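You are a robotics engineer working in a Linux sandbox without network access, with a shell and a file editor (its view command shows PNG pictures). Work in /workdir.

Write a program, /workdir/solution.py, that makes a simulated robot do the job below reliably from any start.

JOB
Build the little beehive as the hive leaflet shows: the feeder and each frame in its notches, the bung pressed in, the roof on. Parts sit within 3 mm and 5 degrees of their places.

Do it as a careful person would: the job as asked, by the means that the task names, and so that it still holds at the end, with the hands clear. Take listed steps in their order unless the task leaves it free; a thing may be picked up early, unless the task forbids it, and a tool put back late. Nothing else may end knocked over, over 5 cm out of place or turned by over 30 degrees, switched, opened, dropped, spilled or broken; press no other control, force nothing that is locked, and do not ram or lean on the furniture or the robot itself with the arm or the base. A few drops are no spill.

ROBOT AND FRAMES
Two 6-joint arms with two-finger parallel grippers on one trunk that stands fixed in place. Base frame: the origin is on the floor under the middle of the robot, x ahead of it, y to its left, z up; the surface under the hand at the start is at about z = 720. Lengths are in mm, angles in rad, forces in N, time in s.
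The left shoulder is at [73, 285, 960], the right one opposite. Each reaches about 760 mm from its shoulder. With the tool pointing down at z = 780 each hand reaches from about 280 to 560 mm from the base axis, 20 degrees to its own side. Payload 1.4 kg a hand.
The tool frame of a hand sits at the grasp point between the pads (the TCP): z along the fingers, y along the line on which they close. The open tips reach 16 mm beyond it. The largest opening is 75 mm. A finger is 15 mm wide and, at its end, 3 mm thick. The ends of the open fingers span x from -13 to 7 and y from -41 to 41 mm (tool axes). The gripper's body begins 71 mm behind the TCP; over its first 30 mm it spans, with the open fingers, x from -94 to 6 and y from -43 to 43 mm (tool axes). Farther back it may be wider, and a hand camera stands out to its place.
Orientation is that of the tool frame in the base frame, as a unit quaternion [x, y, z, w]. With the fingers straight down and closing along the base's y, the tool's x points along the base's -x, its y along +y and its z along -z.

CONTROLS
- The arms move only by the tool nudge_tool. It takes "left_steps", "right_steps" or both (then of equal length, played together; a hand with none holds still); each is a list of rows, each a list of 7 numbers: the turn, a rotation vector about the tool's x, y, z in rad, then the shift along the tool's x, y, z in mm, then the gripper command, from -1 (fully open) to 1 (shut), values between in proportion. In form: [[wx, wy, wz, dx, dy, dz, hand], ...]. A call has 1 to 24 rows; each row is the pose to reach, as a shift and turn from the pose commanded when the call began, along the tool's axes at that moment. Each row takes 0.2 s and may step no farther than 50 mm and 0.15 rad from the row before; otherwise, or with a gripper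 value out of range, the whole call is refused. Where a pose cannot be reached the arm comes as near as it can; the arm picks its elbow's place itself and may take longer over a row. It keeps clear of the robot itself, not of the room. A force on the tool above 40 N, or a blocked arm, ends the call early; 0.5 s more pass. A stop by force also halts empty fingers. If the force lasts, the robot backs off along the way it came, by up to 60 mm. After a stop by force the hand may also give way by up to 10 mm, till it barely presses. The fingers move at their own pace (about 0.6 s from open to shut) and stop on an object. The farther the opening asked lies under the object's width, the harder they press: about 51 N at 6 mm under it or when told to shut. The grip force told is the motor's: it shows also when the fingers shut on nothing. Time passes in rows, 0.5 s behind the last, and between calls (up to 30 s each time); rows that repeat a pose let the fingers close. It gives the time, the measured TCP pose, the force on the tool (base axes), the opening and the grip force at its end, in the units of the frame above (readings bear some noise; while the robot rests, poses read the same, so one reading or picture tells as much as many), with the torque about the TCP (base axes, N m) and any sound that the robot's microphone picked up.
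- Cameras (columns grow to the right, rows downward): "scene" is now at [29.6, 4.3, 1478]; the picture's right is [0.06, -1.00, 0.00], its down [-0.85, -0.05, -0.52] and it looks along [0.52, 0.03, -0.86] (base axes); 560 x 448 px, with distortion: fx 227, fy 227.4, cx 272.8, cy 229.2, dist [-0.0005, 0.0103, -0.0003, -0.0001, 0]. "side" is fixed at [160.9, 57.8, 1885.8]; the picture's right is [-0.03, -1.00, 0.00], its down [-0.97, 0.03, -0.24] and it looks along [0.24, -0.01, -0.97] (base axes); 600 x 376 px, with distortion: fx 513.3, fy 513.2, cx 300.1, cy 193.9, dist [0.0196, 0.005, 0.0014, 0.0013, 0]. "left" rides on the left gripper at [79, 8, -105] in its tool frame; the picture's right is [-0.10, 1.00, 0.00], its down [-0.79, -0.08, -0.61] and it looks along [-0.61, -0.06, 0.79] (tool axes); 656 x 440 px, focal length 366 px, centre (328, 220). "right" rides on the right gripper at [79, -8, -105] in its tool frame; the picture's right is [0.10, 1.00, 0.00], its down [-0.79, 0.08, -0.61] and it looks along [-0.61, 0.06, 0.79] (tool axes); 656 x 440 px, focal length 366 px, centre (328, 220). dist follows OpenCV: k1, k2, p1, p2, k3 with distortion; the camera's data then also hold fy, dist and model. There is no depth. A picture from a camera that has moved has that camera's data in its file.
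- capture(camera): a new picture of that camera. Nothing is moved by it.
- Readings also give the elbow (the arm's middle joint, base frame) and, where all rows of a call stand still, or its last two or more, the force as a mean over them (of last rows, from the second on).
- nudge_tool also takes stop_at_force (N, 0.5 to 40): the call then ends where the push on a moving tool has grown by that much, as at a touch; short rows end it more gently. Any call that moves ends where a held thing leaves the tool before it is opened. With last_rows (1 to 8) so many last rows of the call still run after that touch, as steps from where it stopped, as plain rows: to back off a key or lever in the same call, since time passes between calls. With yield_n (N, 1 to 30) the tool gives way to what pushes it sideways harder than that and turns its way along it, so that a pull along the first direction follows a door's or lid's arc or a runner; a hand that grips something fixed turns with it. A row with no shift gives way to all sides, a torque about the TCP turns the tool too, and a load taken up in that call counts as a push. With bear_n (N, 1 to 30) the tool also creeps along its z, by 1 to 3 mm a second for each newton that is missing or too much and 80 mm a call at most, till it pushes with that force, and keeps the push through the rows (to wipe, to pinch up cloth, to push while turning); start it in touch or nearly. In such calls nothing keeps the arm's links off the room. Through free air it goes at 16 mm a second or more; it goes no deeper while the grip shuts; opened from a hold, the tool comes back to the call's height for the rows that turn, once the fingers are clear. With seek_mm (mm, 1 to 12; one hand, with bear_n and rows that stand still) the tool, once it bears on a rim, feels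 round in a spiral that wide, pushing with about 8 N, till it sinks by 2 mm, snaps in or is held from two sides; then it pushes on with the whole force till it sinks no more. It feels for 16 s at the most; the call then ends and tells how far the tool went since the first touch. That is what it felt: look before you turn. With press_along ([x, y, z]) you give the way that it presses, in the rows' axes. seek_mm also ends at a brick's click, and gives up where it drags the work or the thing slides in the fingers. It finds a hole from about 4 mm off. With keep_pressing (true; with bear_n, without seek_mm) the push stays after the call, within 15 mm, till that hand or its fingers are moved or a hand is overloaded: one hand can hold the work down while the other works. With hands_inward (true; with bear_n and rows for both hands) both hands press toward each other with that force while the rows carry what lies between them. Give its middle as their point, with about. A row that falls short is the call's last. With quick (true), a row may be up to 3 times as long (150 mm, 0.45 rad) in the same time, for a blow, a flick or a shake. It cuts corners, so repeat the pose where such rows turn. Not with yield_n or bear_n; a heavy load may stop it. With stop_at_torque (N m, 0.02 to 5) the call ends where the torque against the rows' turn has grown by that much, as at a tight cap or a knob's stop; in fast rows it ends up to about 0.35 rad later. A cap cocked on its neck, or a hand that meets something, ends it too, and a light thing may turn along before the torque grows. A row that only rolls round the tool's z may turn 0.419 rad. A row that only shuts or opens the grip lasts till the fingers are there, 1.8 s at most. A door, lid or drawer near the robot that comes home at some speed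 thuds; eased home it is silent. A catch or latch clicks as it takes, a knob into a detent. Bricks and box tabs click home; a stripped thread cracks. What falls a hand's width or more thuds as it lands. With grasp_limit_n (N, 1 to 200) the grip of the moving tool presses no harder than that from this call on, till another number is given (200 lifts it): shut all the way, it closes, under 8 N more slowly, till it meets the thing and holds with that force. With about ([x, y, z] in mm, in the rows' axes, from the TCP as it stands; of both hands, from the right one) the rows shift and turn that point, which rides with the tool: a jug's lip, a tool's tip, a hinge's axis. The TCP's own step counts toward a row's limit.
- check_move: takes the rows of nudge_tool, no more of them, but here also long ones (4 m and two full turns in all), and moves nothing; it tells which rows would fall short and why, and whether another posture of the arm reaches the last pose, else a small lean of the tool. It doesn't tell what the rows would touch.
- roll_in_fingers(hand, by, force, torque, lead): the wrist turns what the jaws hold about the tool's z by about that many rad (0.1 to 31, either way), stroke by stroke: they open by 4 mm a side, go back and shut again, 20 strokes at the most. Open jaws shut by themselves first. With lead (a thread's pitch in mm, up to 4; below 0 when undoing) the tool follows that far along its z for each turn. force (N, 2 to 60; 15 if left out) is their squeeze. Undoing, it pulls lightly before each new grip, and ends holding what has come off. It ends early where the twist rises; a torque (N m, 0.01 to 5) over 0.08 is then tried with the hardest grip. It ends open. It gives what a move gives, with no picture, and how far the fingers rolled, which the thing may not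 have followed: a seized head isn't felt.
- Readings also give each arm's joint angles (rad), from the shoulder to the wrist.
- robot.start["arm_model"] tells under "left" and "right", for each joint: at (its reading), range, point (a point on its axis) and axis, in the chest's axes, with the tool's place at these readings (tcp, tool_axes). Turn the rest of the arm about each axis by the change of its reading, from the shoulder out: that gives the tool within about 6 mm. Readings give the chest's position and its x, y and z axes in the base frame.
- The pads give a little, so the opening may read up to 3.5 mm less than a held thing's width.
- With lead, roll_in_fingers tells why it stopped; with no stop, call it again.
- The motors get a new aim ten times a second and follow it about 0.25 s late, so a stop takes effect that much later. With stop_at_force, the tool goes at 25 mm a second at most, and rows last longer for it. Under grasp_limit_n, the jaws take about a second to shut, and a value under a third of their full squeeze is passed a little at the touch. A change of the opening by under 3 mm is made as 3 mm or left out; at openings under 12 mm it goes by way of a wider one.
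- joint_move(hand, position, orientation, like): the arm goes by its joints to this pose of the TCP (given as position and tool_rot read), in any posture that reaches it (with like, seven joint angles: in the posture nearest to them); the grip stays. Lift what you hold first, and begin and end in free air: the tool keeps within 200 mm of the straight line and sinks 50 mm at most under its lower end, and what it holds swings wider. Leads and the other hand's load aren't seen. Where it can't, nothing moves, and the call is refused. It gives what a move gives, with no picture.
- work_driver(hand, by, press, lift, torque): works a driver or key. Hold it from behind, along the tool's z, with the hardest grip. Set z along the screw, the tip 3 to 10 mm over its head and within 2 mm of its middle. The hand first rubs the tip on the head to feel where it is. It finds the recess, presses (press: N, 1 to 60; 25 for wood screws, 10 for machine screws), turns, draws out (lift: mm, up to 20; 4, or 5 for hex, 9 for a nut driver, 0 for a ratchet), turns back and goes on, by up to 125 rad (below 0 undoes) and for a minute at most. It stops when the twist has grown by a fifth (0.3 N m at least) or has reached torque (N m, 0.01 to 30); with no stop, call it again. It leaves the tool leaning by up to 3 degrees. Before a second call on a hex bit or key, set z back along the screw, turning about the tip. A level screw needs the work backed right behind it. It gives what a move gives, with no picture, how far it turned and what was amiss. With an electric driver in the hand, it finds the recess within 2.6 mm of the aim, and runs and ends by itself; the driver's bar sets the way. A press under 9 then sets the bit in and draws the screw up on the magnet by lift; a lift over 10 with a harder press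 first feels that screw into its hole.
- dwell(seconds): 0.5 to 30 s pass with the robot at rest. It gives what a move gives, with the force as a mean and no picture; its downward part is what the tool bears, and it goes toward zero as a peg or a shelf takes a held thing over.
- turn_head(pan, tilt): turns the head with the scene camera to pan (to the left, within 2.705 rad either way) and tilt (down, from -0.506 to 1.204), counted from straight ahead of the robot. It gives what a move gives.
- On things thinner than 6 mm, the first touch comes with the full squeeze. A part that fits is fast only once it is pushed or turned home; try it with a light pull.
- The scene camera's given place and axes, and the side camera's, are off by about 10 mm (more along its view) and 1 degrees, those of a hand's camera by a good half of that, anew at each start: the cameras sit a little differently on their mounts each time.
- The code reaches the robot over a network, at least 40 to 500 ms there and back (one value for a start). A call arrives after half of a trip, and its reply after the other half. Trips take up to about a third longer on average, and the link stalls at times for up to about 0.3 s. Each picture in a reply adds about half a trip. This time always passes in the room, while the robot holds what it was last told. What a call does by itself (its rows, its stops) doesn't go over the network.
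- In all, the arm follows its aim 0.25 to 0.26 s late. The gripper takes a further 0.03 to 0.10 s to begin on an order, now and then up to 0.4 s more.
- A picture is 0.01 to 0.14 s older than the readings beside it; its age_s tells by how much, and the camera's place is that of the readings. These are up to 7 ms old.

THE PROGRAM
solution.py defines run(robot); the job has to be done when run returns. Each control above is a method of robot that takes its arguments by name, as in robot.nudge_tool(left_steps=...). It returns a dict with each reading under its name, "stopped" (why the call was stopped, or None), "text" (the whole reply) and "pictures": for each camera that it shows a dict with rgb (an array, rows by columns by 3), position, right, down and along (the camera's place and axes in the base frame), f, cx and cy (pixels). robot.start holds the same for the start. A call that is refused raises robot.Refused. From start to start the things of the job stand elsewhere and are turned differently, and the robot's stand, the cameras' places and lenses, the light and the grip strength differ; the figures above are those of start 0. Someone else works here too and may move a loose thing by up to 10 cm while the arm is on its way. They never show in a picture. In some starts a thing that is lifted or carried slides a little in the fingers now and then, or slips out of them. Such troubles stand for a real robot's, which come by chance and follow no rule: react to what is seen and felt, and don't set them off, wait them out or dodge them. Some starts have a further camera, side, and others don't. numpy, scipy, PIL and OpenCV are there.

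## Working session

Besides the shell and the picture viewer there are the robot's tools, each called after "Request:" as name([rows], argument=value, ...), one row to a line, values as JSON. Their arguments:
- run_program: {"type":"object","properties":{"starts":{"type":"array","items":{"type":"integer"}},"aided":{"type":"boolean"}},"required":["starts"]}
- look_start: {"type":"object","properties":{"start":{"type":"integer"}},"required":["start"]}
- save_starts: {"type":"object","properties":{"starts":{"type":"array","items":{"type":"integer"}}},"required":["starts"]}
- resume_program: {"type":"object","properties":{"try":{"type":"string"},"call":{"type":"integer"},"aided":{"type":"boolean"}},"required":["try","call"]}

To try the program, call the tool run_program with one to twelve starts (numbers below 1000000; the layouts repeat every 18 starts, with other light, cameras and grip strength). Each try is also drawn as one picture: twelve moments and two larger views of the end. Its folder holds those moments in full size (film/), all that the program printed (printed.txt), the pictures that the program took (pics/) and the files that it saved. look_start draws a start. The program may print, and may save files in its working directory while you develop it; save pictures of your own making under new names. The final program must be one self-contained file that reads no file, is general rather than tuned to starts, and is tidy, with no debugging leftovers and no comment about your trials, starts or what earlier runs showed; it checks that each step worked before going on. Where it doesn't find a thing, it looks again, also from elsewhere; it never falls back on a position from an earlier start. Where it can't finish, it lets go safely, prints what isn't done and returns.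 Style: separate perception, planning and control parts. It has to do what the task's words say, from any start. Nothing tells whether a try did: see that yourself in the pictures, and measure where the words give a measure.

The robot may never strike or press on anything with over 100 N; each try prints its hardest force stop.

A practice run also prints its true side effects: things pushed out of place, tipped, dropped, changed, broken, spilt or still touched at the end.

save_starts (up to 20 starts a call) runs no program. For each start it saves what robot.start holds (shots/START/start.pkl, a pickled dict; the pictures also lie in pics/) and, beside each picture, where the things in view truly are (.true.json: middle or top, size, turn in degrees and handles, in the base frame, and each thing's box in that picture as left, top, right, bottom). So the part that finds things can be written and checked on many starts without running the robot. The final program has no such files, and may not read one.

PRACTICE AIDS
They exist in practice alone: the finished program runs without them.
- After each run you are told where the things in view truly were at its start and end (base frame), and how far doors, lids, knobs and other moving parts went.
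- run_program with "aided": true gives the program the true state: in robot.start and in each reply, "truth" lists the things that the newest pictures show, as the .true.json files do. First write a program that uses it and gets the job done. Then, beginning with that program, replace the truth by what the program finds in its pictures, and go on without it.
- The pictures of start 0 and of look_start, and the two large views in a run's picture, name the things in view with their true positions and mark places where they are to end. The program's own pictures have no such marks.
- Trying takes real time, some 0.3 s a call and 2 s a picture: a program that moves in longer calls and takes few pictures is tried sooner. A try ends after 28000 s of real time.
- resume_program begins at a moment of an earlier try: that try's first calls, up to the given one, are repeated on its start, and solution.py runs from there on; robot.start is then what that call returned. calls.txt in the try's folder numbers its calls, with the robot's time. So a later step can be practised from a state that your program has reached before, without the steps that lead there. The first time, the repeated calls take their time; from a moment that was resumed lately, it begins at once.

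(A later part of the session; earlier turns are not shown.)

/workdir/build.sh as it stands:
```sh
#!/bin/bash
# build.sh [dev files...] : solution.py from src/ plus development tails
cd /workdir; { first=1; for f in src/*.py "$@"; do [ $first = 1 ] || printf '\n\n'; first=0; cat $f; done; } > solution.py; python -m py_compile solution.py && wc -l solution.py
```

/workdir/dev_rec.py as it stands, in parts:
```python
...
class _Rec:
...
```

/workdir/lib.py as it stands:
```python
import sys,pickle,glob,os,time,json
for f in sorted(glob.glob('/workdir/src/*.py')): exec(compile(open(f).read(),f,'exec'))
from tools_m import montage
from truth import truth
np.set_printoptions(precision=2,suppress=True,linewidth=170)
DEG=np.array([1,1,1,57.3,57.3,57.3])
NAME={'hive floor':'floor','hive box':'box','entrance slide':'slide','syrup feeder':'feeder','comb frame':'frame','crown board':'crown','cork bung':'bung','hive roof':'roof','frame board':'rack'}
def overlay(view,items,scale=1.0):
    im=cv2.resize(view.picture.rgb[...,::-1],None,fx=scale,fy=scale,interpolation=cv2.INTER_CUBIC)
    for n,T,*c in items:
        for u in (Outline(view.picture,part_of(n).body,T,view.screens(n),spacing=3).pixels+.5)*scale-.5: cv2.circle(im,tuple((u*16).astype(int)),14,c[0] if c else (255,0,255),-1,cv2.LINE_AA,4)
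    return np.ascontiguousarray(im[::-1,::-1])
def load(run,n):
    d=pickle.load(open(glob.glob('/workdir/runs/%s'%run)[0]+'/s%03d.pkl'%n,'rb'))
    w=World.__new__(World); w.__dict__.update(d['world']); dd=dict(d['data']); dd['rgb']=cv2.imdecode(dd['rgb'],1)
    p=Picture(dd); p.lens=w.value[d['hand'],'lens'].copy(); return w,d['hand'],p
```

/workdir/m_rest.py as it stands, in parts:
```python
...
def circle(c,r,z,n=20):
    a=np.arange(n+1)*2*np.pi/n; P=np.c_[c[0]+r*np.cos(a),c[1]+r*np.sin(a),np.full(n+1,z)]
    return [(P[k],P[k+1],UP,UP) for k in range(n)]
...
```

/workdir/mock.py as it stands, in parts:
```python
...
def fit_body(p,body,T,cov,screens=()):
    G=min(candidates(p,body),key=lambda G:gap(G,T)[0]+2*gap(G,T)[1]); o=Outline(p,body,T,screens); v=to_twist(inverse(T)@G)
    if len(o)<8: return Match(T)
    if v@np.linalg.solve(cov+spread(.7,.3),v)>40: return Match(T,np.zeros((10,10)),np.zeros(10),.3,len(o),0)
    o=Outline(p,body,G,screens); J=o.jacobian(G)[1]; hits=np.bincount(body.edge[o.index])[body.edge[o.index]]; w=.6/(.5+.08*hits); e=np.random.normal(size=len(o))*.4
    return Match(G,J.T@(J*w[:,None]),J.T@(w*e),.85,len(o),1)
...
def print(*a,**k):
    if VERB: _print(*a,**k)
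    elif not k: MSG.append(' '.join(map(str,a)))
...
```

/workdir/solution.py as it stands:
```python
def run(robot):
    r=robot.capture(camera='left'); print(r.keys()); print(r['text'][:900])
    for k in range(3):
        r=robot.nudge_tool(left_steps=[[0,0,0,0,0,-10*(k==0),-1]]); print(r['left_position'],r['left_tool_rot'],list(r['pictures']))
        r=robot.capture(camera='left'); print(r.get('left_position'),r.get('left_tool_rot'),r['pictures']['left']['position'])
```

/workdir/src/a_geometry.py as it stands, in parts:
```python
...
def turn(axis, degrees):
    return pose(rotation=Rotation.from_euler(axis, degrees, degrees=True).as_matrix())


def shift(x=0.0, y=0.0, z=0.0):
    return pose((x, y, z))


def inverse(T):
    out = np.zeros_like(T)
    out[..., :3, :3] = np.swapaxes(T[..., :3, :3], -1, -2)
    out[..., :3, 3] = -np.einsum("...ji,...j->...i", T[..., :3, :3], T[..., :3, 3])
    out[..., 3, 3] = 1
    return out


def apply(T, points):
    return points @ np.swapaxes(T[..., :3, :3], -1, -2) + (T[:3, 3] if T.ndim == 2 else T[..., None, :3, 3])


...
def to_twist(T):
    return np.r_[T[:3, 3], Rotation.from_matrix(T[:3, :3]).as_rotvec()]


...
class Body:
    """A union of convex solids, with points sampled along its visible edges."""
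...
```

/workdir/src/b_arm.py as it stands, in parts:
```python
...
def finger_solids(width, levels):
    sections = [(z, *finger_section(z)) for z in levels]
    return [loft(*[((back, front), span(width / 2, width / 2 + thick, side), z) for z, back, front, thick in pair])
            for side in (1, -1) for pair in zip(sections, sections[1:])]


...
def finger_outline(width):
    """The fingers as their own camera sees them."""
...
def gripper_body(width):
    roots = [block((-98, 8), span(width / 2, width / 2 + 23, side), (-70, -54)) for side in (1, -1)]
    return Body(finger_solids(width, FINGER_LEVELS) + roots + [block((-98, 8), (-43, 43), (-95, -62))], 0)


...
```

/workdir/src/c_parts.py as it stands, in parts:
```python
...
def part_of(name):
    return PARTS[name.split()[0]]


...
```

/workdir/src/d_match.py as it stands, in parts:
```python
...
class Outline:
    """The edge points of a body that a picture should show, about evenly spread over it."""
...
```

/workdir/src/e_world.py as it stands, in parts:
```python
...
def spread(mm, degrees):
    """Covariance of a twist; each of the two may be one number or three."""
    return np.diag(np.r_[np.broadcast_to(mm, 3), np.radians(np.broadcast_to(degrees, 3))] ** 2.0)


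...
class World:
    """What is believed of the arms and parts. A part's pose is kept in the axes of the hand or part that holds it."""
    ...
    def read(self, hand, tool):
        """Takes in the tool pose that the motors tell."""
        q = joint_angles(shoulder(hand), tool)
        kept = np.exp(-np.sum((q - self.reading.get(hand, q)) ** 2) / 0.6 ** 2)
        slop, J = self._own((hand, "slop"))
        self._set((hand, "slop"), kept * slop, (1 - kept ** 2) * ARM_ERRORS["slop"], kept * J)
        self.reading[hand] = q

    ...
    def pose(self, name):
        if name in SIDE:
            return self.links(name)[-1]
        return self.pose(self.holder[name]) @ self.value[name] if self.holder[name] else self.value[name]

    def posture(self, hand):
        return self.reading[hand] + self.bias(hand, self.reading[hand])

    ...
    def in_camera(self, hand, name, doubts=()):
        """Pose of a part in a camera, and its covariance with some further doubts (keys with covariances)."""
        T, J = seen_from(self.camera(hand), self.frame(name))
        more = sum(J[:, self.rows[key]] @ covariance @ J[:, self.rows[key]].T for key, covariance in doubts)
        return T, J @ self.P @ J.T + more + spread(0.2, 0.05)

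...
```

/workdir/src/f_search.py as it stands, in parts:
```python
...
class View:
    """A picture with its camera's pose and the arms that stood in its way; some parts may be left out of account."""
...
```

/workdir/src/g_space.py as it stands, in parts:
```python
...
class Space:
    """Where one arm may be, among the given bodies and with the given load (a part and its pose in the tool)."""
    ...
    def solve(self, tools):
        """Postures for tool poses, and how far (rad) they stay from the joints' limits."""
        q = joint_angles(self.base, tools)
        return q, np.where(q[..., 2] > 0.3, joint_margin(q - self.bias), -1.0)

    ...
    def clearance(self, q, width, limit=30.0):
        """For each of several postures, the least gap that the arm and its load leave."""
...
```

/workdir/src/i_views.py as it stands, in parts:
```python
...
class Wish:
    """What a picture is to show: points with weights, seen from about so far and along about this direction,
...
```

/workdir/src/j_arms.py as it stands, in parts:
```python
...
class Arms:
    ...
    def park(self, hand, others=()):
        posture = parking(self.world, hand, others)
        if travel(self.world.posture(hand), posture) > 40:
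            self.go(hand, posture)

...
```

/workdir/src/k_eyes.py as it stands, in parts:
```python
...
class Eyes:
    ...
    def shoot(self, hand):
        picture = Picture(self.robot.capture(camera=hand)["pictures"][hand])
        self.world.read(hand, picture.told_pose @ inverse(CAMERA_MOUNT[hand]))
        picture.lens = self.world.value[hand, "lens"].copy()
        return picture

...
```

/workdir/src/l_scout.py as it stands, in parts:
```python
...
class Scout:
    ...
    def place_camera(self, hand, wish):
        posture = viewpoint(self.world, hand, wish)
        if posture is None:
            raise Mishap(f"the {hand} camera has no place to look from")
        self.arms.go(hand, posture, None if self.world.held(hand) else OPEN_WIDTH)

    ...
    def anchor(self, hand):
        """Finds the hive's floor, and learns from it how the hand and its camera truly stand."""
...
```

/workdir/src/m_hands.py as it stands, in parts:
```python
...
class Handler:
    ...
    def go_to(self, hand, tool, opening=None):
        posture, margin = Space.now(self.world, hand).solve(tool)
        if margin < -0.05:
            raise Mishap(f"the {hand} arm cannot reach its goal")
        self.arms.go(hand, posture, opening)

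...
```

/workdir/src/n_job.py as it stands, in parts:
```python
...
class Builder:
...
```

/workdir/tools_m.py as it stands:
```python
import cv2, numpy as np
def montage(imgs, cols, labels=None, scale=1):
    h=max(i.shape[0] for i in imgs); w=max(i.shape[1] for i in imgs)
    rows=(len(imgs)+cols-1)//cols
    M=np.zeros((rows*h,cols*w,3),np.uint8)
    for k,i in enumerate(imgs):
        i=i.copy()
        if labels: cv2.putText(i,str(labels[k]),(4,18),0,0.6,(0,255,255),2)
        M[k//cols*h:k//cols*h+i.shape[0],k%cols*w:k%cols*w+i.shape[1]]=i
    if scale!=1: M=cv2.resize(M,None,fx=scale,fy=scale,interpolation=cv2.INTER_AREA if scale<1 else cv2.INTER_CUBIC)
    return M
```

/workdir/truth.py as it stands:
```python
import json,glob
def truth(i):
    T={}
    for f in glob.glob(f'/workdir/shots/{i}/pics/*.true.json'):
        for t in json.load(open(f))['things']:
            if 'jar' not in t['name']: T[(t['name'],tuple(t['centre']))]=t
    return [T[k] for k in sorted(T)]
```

Request:
run_program(starts=[2], aided=true)

```text
start 2: the program ran to its end; ended at 5 s after 7 calls; force stops 0; side effects: none; picture: runs/020_start2/film.png
truly, at the start (base frame, mm): hive box middle [424.0, 361.0, 782.0], turned -85.0 degrees; entrance slide middle [378.0, -392.0, 741.0], turned -89.0 degrees; comb frame middle [458.0, -140.0, 776.0], turned -90.0 degrees; comb frame middle [458.0, -174.0, 776.0], turned -90.0 degrees; comb frame middle [458.0, -208.0, 776.0], turned -90.0 degrees; comb frame middle [458.0, -242.0, 776.0], turned -90.0 degrees; comb frame middle [458.0, -276.0, 776.0], turned -90.0 degrees; syrup feeder middle [458.0, -455.0, 760.0], turned -100.0 degrees; crown board middle [631.0, -308.0, 743.0], turned 101.0 degrees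; hive roof middle [610.0, 379.0, 763.0], turned -85.0 degrees; cork bung middle [364.0, -180.0, 731.0], turned -71.0 degrees; frame board middle [540.0, -270.0, 767.0], turned -90.0 degrees; hive floor middle [545.0, 50.0, 739.0], turned -90.0 degrees; hive box board middle [520.0, 370.0, 725.0], turned -85.0 degrees; bottled plums jar middle [363.0, -670.0, 1003.0], turned -176.0 degrees; bottled plums jar middle [486.0, -670.0, 1003.0], turned 168.0 degrees
truly, at the end (base frame, mm): hive box middle [424.0, 361.0, 782.0], turned -85.0 degrees; entrance slide middle [378.0, -392.0, 741.0], turned -89.0 degrees; comb frame middle [458.0, -140.0, 776.0], turned -90.0 degrees; comb frame middle [458.0, -174.0, 776.0], turned -90.0 degrees; comb frame middle [458.0, -208.0, 776.0], turned -90.0 degrees; comb frame middle [458.0, -242.0, 776.0], turned -90.0 degrees; comb frame middle [458.0, -276.0, 776.0], turned -90.0 degrees; syrup feeder middle [458.0, -455.0, 760.0], turned -100.0 degrees; crown board middle [631.0, -308.0, 743.0], turned 101.0 degrees; hive roof middle [610.0, 379.0, 763.0], turned -85.0 degrees; cork bung middle [364.0, -180.0, 731.0], turned -71.0 degrees; frame board middle [540.0, -270.0, 767.0], turned -90.0 degrees; hive floor middle [545.0, 50.0, 739.0], turned -90.0 degrees; bottled plums jar middle [363.0, -670.0, 1003.0], turned -176.0 degrees; hive box board middle [520.0, 370.0, 725.0], turned -85.0 degrees; bottled plums jar middle [486.0, -670.0, 1003.0], turned 168.0 degrees
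dict_keys(['stopped', 'text', 'taken', 'truth', 'pictures'])
taken
[325.4, 78.0, 959.1] [0.0, 1.0, 0.003, 0.0] []
None None [ 249.4   84.4 1060.5]
[326.1, 78.1, 959.0] [0.0, 1.0, 0.003, 0.001] []
None None [ 249.4   84.4 1060.5]
[326.2, 78.0, 959.0] [0.0, 1.0, 0.003, 0.001] []
None None [ 249.4   84.4 1060.6]
```

View /workdir/v/out.png

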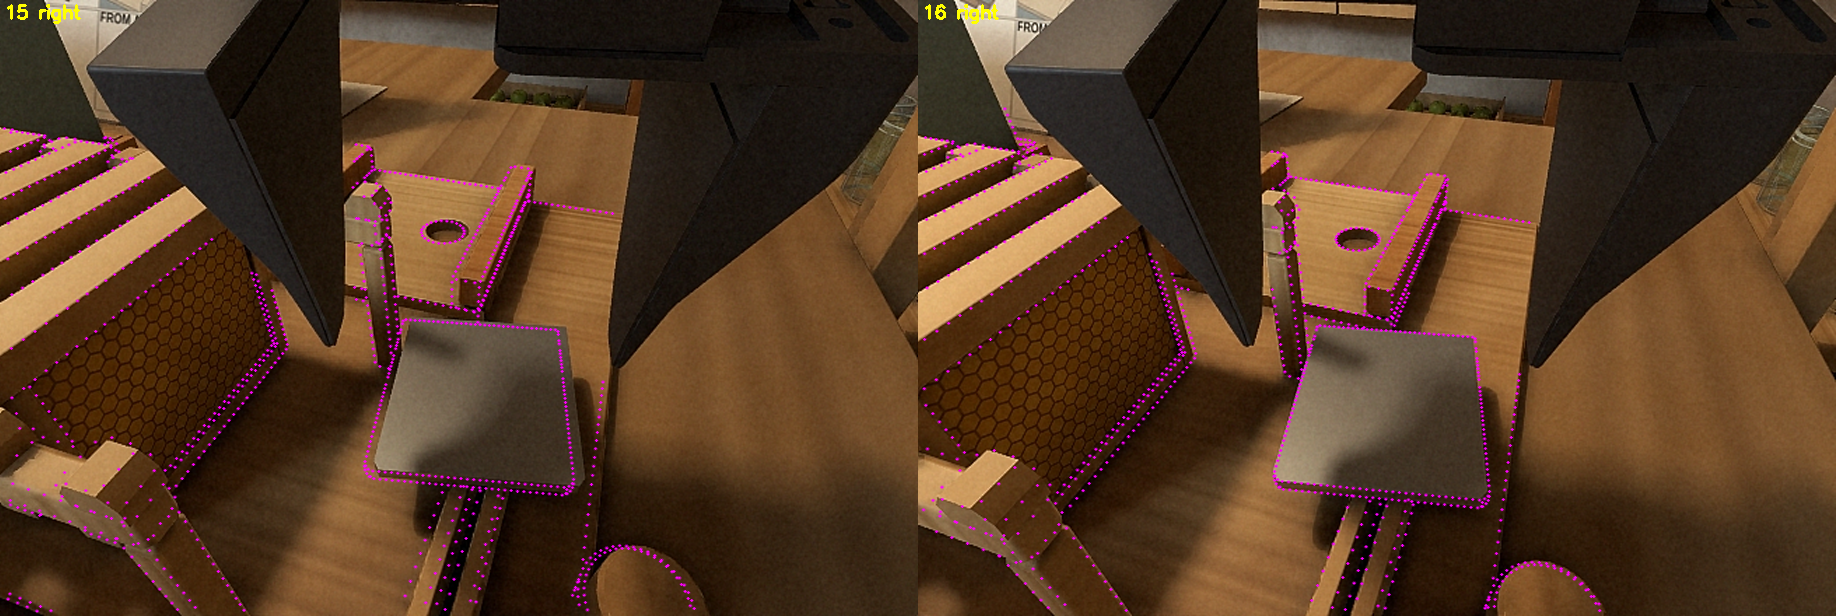

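```bash
cd /workdir && export OMP_NUM_THREADS=1 OPENBLAS_NUM_THREADS=1 && cat > t_.py <<'E'
from lib import *
run='019_start11'; C=pickle.load(open('runs/%s/calls.pkl'%run,'rb'))
I=[]
for n,cs in ((16,(43,44)),(17,(49,50)),(18,(55,56))):
    w,h,p=load(run,n)
    if n==16:
        m=fit_body(p,finger_outline(round(w.width[h],1)),*w.in_camera(h,h)); T,Cv=w.in_camera(h,h); print('fingers',m.score,to_twist(inverse(T)@m.T)*DEG,np.sqrt(np.diag(Cv))*DEG)
        im=cv2.resize(p.rgb[...,::-1],None,fx=2.5,fy=2.5,interpolation=cv2.INTER_CUBIC); im=np.uint8(255*(im/255.)**.6)
        for u in (Outline(p,finger_outline(round(w.width[h],1)),T,spacing=3).pixels+.5)*2.5-.5: cv2.circle(im,tuple((u*16).astype(int)),20,(255,0,255),-1,cv2.LINE_AA,4)
        cv2.imwrite('v/out.png',im[::-1,::-1])
    for c in cs:
        M=[x for x in C if x[0]==c][0][3]; w.read(h,M); q=w.posture(h)[None]
        print(c,{k:round(float(Space(w,h,[(part_of(k).body,w.pose(k))]).clearance(q,75)[0]),1) for k in ('slide','rack','frame 5','bung')}, 'tips in slide',apply(inverse(w.pose('slide'))@w.pose(h),np.array([[0,37.5,15.8],[0,-37.5,15.8]])).ravel())
print(w.pose('slide'))
E
python t_.py; head -20 runs/019_start11/log.txt | cut -c1-150
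```

```text
fingers 0.8418367062950144 [-0.15  0.12  0.25 -0.04 -0.07  0.02] [0.42 0.38 0.46 0.19 0.19 0.25]
43 {'slide': 14.1, 'rack': 15.3, 'frame 5': 30.0, 'bung': 30.0} tips in slide [ 18.69 -37.82  23.69  18.9   37.18  23.39]
44 {'slide': 4.4, 'rack': 6.1, 'frame 5': 30.0, 'bung': 30.0} tips in slide [  4.45 -37.44  29.11   4.52  37.56  29.44]
49 {'slide': 12.7, 'rack': 14.7, 'frame 5': 30.0, 'bung': 30.0} tips in slide [ 18.07 -38.59  24.    17.75  36.41  24.4 ]
50 {'slide': 3.1, 'rack': 6.8, 'frame 5': 30.0, 'bung': 30.0} tips in slide [  3.51 -38.86  27.3    3.12  36.14  27.39]
55 {'slide': 13.1, 'rack': 13.6, 'frame 5': 30.0, 'bung': 30.0} tips in slide [ 17.91 -38.53  25.16  18.12  36.47  25.28]
56 {'slide': 3.7, 'rack': 5.5, 'frame 5': 30.0, 'bung': 30.0} tips in slide [  5.3  -38.33  29.67   5.42  36.67  29.95]
[[   0.03    0.21    0.98  354.83]
 [   0.     -0.98    0.21 -485.96]
 [   1.     -0.     -0.03  752.62]
 [   0.      0.      0.      1.  ]]
LAYOUT 11 ['box', 'slide']
  go left [ 304.1  298.9 1235. ] call 1
  go right [ 304.3 -299.6 1232.9] call 2
  go right [ 319.  -162.7  961.5] call 3
shot 1 right call 4 t 8 real 31 cpu 1 mem 121
  search floor 0.84:278(434,-40,738|0/0) 0.73:199(472,-40,738|-178/0) 0.73:196(469,-44,739|-179/0)
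   spot floor True
  go right [ 227.4 -298.6  999.5] call 5
shot 2 right call 6 t 12 real 47 cpu 3 mem 173
   see rack True 0.78/0.78 n801 [-0.6 -3.5 -0.  -0.6  0.1  0.2]
  go right [ 303.1 -295.6 1231.5] call 7
  go left [ 323.4  125.8 1051.3] call 8
shot 3 left call 9 t 19 real 72 cpu 4 mem 175
  search floor 0.81:265(451,-71,739|1/0) 0.70:174(489,-70,739|-178/0) 0.69:168(485,-68,739|-177/0)
   spot floor True
  go left [ 211.1  365.7 1003. ] call 10
shot 4 left call 11 t 23 real 89 cpu 6 mem 180
   see box True 0.91 n918 [ 3.9  7.9  3.7  0.3 -0.4  0.1]
PLAN box ['l w13 t11 a0 @[-60.   0.  69.]']
  go left [266.  357.4 860.1] call 12
```

View /workdir/v/out.png

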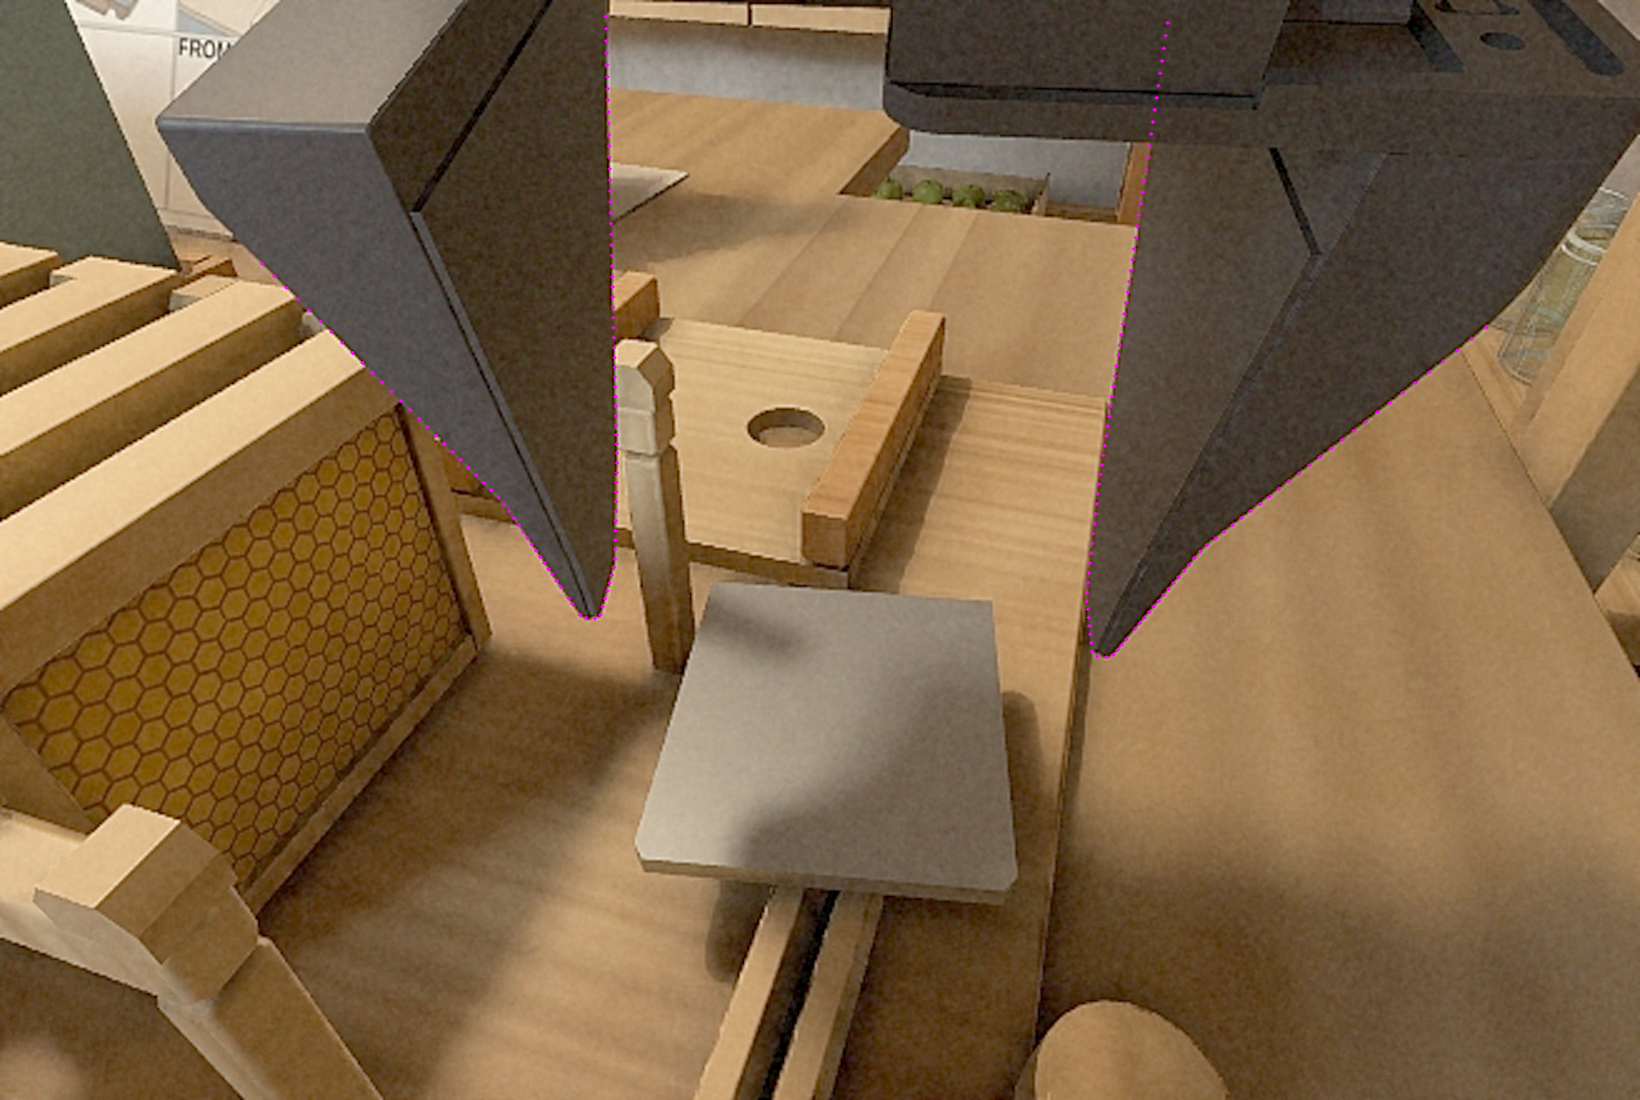

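```bash
cd /workdir && export OMP_NUM_THREADS=1 OPENBLAS_NUM_THREADS=1 && cat > t_.py <<'E'
from lib import *
I=[];L=[]
for run,n in (('019_start5',19),('019_start5',21),('019_start5',27),('019_start17',27),('019_start0',25),('019_start0',18)):
    try: w,h,p=load(run,n)
    except Exception as e: print(e); continue
    v=View(w,h,p); o=OTHER[h]; g=gripper_body(round(w.width[o])); T=v.back@w.pose(o); s=1.4
    im=cv2.resize(p.rgb[...,::-1],None,fx=s,fy=s,interpolation=cv2.INTER_CUBIC); im=np.uint8(255*(im/255.)**.55)
    B=Body(finger_solids(round(w.width[o]),FINGER[:,0])+g.solids[-3:],3.0)
    for u in (Outline(p,B,T,spacing=3).pixels+.5)*s-.5: cv2.circle(im,tuple((u*16).astype(int)),14,(255,0,255),-1,cv2.LINE_AA,4)
    I.append(np.ascontiguousarray(im[::-1,::-1])); L.append('%s %d %s'%(run,n,h))
cv2.imwrite('v/out.png',montage(I,2,L,1.0))
E
python t_.py
```

```text
(no output)
```

View /workdir/v/out.png

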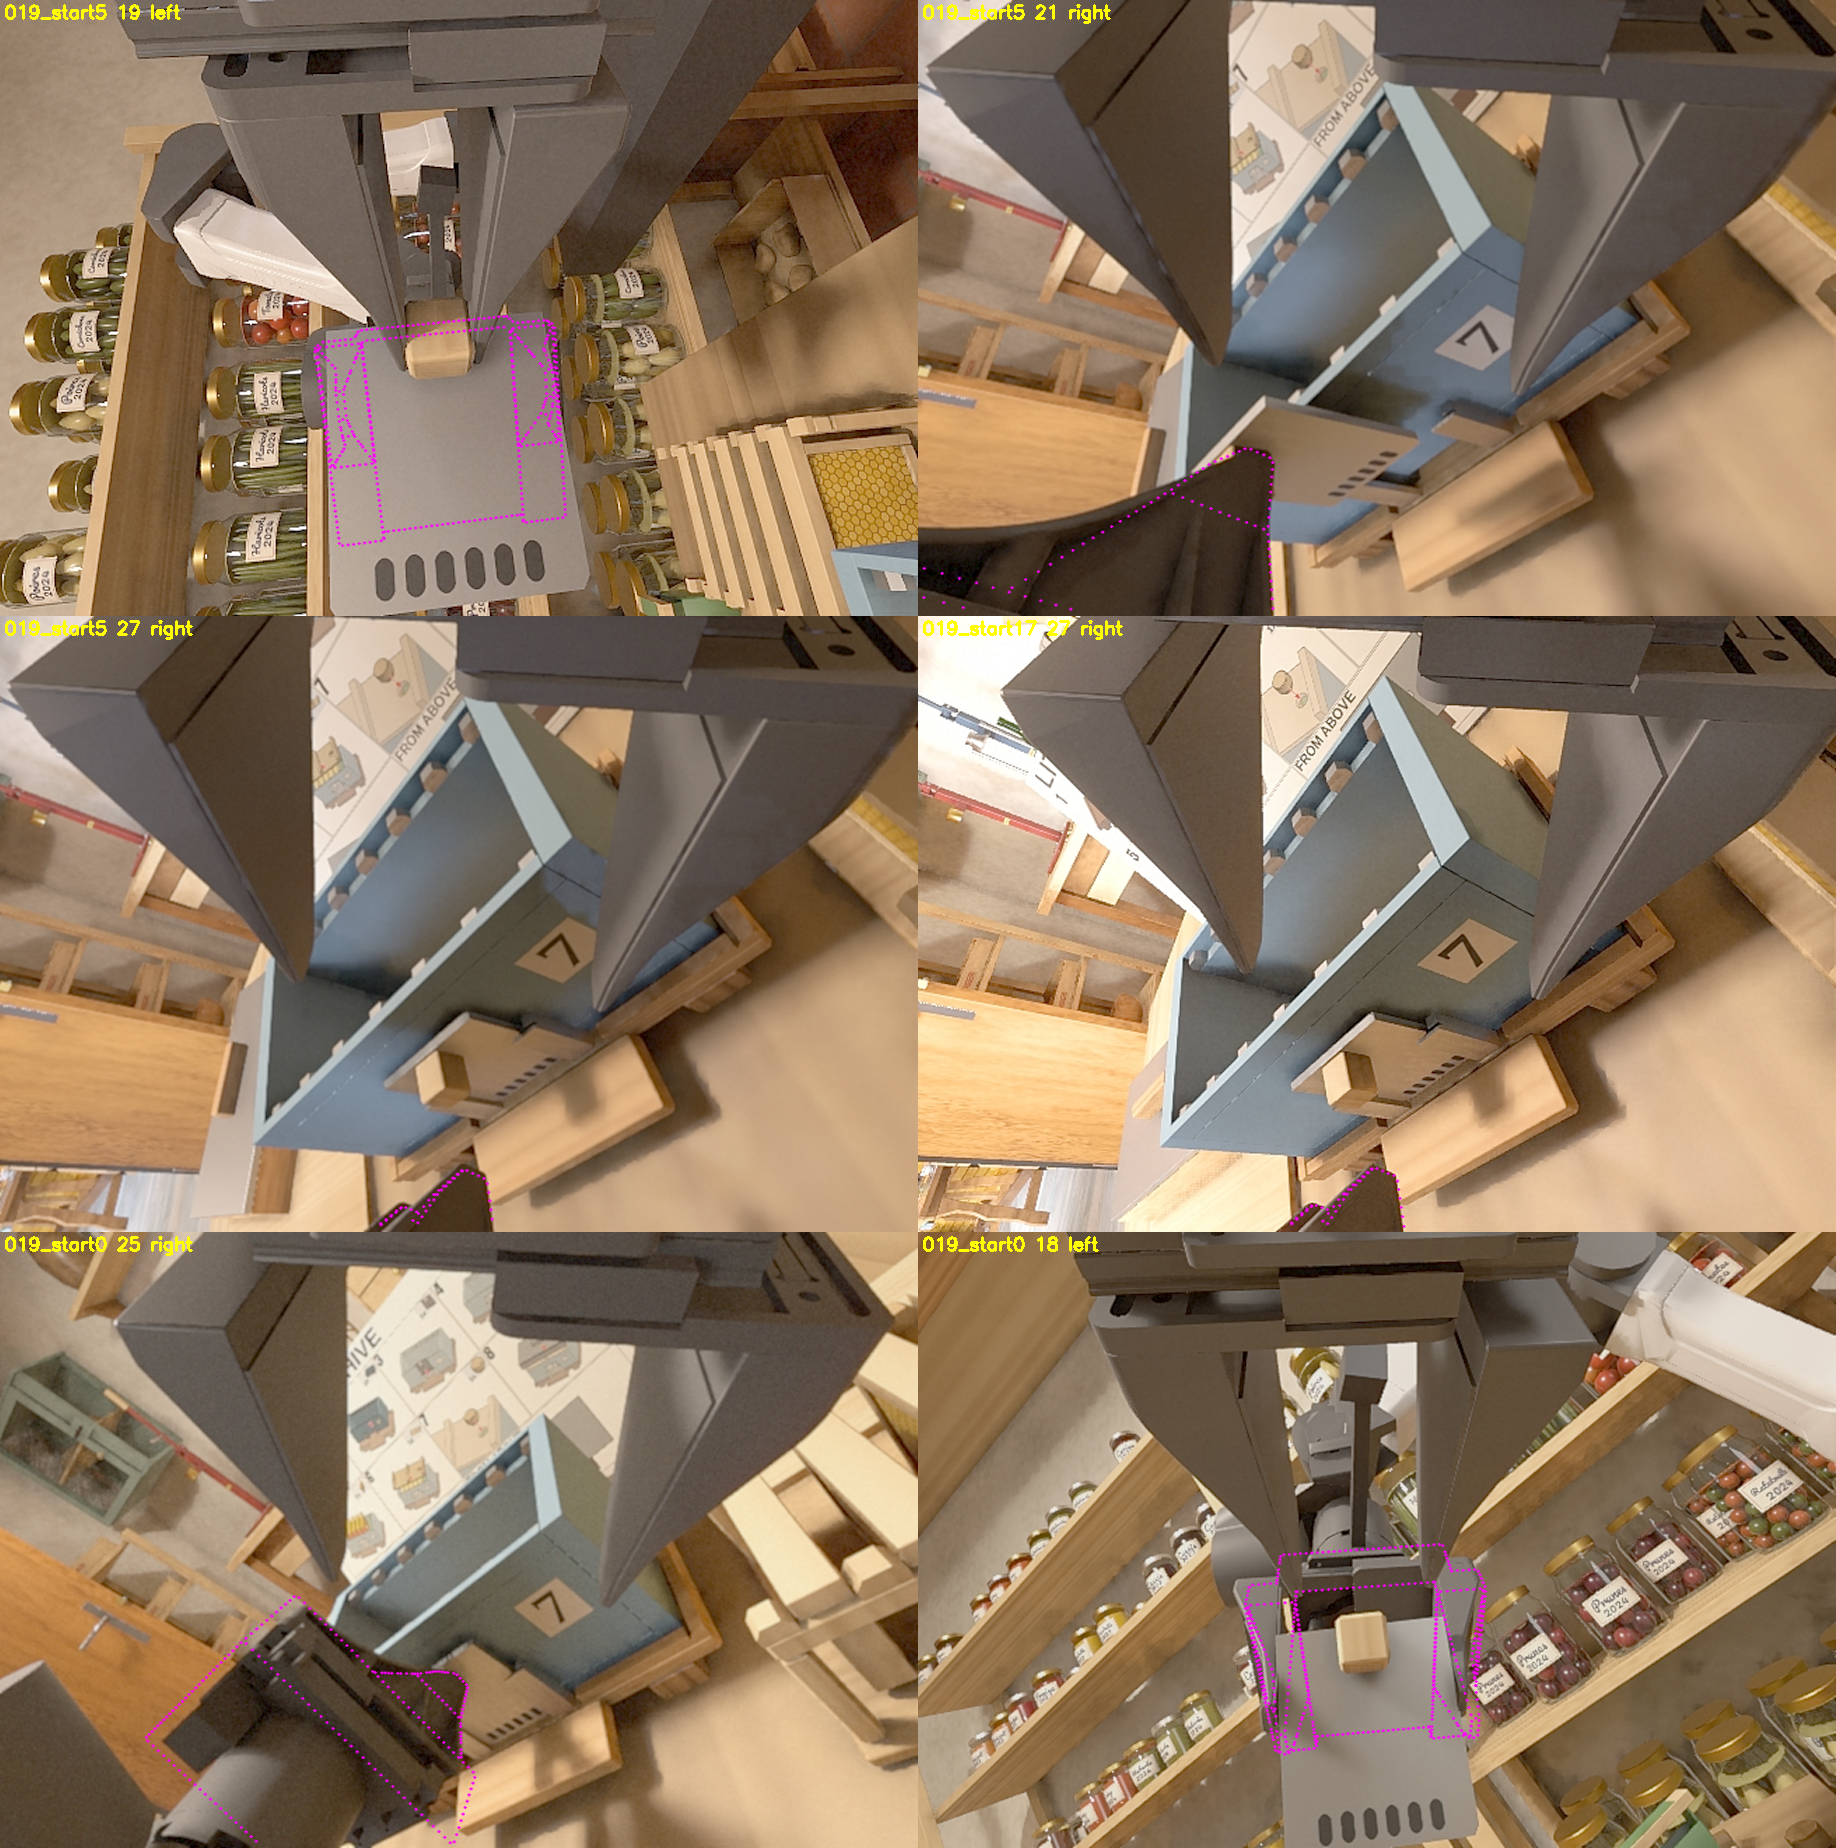

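```bash
cd /workdir && cat > dev_fing.py <<'E'
def run(robot):
    robot=_Rec(robot); b=Builder(robot); s=b.scout; w=b.world
    for h in SIDE: b.arms.park(h)
    s.anchor('left'); b.arms.park('left'); s.anchor('right'); w.surveyed=True
    for T,d in ((shift(430,-60,1000)@DOWN,(0,-1,0)),(shift(430,-60,1000)@turn('z',-50)@DOWN,(0,-1,0)),(shift(430,-60,1000)@turn('z',90)@DOWN,(0,-1,0.2)),(shift(430,-60,1000)@turn('z',-90)@DOWN,(0,-1,0.2))):
        try:
            b.handler.go_to('right',T)
            pts=apply(w.pose('right'),np.array(list(itertools.product((-95,10),(-50,50),(-90,16))),float))
            s.place_camera('left',Wish(pts,260,d)); b.eyes.shoot('left')
        except Mishap as m: print(m)
E
./build.sh dev_rec.py dev_fing.py
```

```text
2570 solution.py
```

Request:
run_program(starts=[5], aided=true)

```text
start 5: the program ran to its end; ended at 29 s after 10 calls; force stops 0; side effects: none; picture: runs/021_start5/film.png
truly, at the start (base frame, mm): hive box middle [393.0, 348.0, 782.0], turned -91.0 degrees; entrance slide middle [371.0, -523.0, 725.0], turned 166.0 degrees; comb frame middle [445.0, -193.0, 776.0], turned -91.0 degrees; comb frame middle [444.0, -227.0, 776.0], turned -91.0 degrees; comb frame middle [443.0, -261.0, 776.0], turned -91.0 degrees; comb frame middle [443.0, -295.0, 776.0], turned -91.0 degrees; comb frame middle [442.0, -329.0, 776.0], turned -91.0 degrees; syrup feeder middle [540.0, -517.0, 766.0], turned -176.0 degrees; crown board middle [666.0, -336.0, 743.0], turned -5.0 degrees; hive roof middle [632.0, 374.0, 763.0], turned 164.0 degrees; cork bung middle [646.0, -185.0, 741.0], turned -10.0 degrees; frame board middle [524.0, -324.0, 767.0], turned -91.0 degrees; hive floor middle [495.0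, 0.0, 739.0], turned -90.0 degrees; bottled plums jar middle [313.0, -720.0, 1003.0], turned -176.0 degrees; bottled plums jar middle [436.0, -720.0, 1003.0], turned 168.0 degrees; hive box board middle [489.0, 347.0, 725.0], turned -91.0 degrees
truly, at the end (base frame, mm): hive box middle [393.0, 348.0, 782.0], turned -91.0 degrees; entrance slide middle [371.0, -523.0, 725.0], turned 166.0 degrees; comb frame middle [445.0, -193.0, 776.0], turned -91.0 degrees; comb frame middle [444.0, -227.0, 776.0], turned -91.0 degrees; comb frame middle [443.0, -261.0, 776.0], turned -91.0 degrees; comb frame middle [443.0, -295.0, 776.0], turned -91.0 degrees; comb frame middle [442.0, -329.0, 776.0], turned -91.0 degrees; syrup feeder middle [540.0, -517.0, 766.0], turned -176.0 degrees; crown board middle [666.0, -336.0, 743.0], turned -5.0 degrees; hive roof middle [632.0, 374.0, 763.0], turned 164.0 degrees; cork bung middle [646.0, -185.0, 741.0], turned -10.0 degrees; hive floor middle [495.0, 0.0, 739.0], turned -90.0 degrees; frame board middle [524.0, -324.0, 767.0], turned -91.0 degrees; hive leaflet middle [790.0, 0.0, 853.0], turned -90.0 degrees; hive box board middle [489.0, 347.0, 725.0], turned -91.0 degrees
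the right arm cannot reach its goal
the right arm cannot reach its goal
the right arm cannot reach its goal
```

```bash
cd /workdir && export OMP_NUM_THREADS=1 OPENBLAS_NUM_THREADS=1 && python - <<'E'
from lib import *
w=World(); 
for h in SIDE: w.read(h,shift(300,300*SIDE[h],950)@DOWN)
for yaw in (0,-40,90,-90,130):
  for pitch in (-30,):
    T=shift(400,-70,930)@turn('z',30)@turn('y',pitch)@DOWN@turn('z',yaw); print(yaw,pitch,Space(w,'right',()).solve(T)[1])
E
sed -i 's/^    for T,d in .*/    for T,d in [(shift(400,-70,930)@turn("z",30)@turn("y",-30)@DOWN@turn("z",a),(0.45,-1,0.0)) for a in (0,-40,90,-90)]:/' dev_fing.py; ./build.sh dev_rec.py dev_fing.py
```

```text
0 -30 0.952143378860585
-40 -30 0.9719743674028017
90 -30 0.5275015127054528
-90 -30 0.6800563162733595
130 -30 -0.1969583582454213
2570 solution.py
```

Request:
run_program(starts=[5], aided=true)

```text
start 5: the program ran to its end; ended at 52 s after 21 calls; force stops 0; side effects: none; picture: runs/022_start5/film.png
truly, at the start (base frame, mm): hive box middle [393.0, 348.0, 782.0], turned -91.0 degrees; entrance slide middle [371.0, -523.0, 725.0], turned 166.0 degrees; comb frame middle [445.0, -193.0, 776.0], turned -91.0 degrees; comb frame middle [444.0, -227.0, 776.0], turned -91.0 degrees; comb frame middle [443.0, -261.0, 776.0], turned -91.0 degrees; comb frame middle [443.0, -295.0, 776.0], turned -91.0 degrees; comb frame middle [442.0, -329.0, 776.0], turned -91.0 degrees; syrup feeder middle [540.0, -517.0, 766.0], turned -176.0 degrees; crown board middle [666.0, -336.0, 743.0], turned -5.0 degrees; hive roof middle [632.0, 374.0, 763.0], turned 164.0 degrees; cork bung middle [646.0, -185.0, 741.0], turned -10.0 degrees; frame board middle [524.0, -324.0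, 767.0], turned -91.0 degrees; hive floor middle [495.0, 0.0, 739.0], turned -90.0 degrees; bottled plums jar middle [313.0, -720.0, 1003.0], turned -176.0 degrees; bottled plums jar middle [436.0, -720.0, 1003.0], turned 168.0 degrees; hive box board middle [489.0, 347.0, 725.0], turned -91.0 degrees
truly, at the end (base frame, mm): hive box middle [393.0, 348.0, 782.0], turned -91.0 degrees; entrance slide middle [371.0, -523.0, 725.0], turned 166.0 degrees; comb frame middle [445.0, -193.0, 776.0], turned -91.0 degrees; comb frame middle [444.0, -227.0, 776.0], turned -91.0 degrees; comb frame middle [443.0, -261.0, 776.0], turned -91.0 degrees; comb frame middle [443.0, -295.0, 776.0], turned -91.0 degrees; comb frame middle [442.0, -329.0, 776.0], turned -91.0 degrees; syrup feeder middle [540.0, -517.0, 766.0], turned -176.0 degrees; crown board middle [666.0, -336.0, 743.0], turned -5.0 degrees; hive roof middle [632.0, 374.0, 763.0], turned 164.0 degrees; cork bung middle [646.0, -185.0, 741.0], turned -10.0 degrees; hive floor middle [495.0, 0.0, 739.0], turned -90.0 degrees; frame board middle [524.0, -324.0, 767.0], turned -91.0 degrees; hive box board middle [489.0, 347.0, 725.0], turned -91.0 degrees; hive leaflet middle [790.0, 0.0, 853.0], turned -90.0 degrees
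```

```bash
cd /workdir && export OMP_NUM_THREADS=1 OPENBLAS_NUM_THREADS=1 && cat > fing.py <<'E'
from lib import *
I=[];L=[]
for n in (3,4,5,6):
    w,h,p=load('022_start5',n)
    v=View(w,h,p); o=OTHER[h]; g=gripper_body(round(w.width[o])); T=v.back@w.pose(o); s=2.6
    F=Body(finger_solids(round(w.width[o]),FINGER[:3,0]),2.0)
    m=fit_body(p,F,T,spread(2,.3)); print(m.score,to_twist(inverse(T)@m.T)*DEG); T=m.T
    im=cv2.resize(p.rgb[...,::-1],None,fx=s,fy=s,interpolation=cv2.INTER_CUBIC); im=np.uint8(255*(im/255.)**.55)
    B=Body(finger_solids(round(w.width[o]),FINGER[:,0])+g.solids[-3:],3.0)
    U=(Outline(p,B,T,spacing=3).pixels+.5)*s-.5
    for u in U: cv2.circle(im,tuple((u*16).astype(int)),18,(255,0,255),-1,cv2.LINE_AA,4)
    c=U.mean(0).astype(int); x0=np.clip(c[0]-450,0,im.shape[1]-900); y0=np.clip(c[1]-350,0,im.shape[0]-700)
    I.append(np.ascontiguousarray(im[y0:y0+700,x0:x0+900][::-1,::-1])); L.append('%d %s'%(n,h))
cv2.imwrite('v/out.png',montage(I,2,L,1.0))
E
python fing.py
```

```text
0.6170268999003214 [-5.36 -0.63  3.27  0.02  0.26 -0.42]
0.317851417403907 [-1.64 -1.65 -1.29  0.02 -0.04 -0.02]
0.6147884653313503 [-2.51  2.59  1.63  0.01  0.05 -0.3 ]
0.6305747060921936 [ 0.64 -5.1   3.01  0.06  0.03 -0.02]
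```

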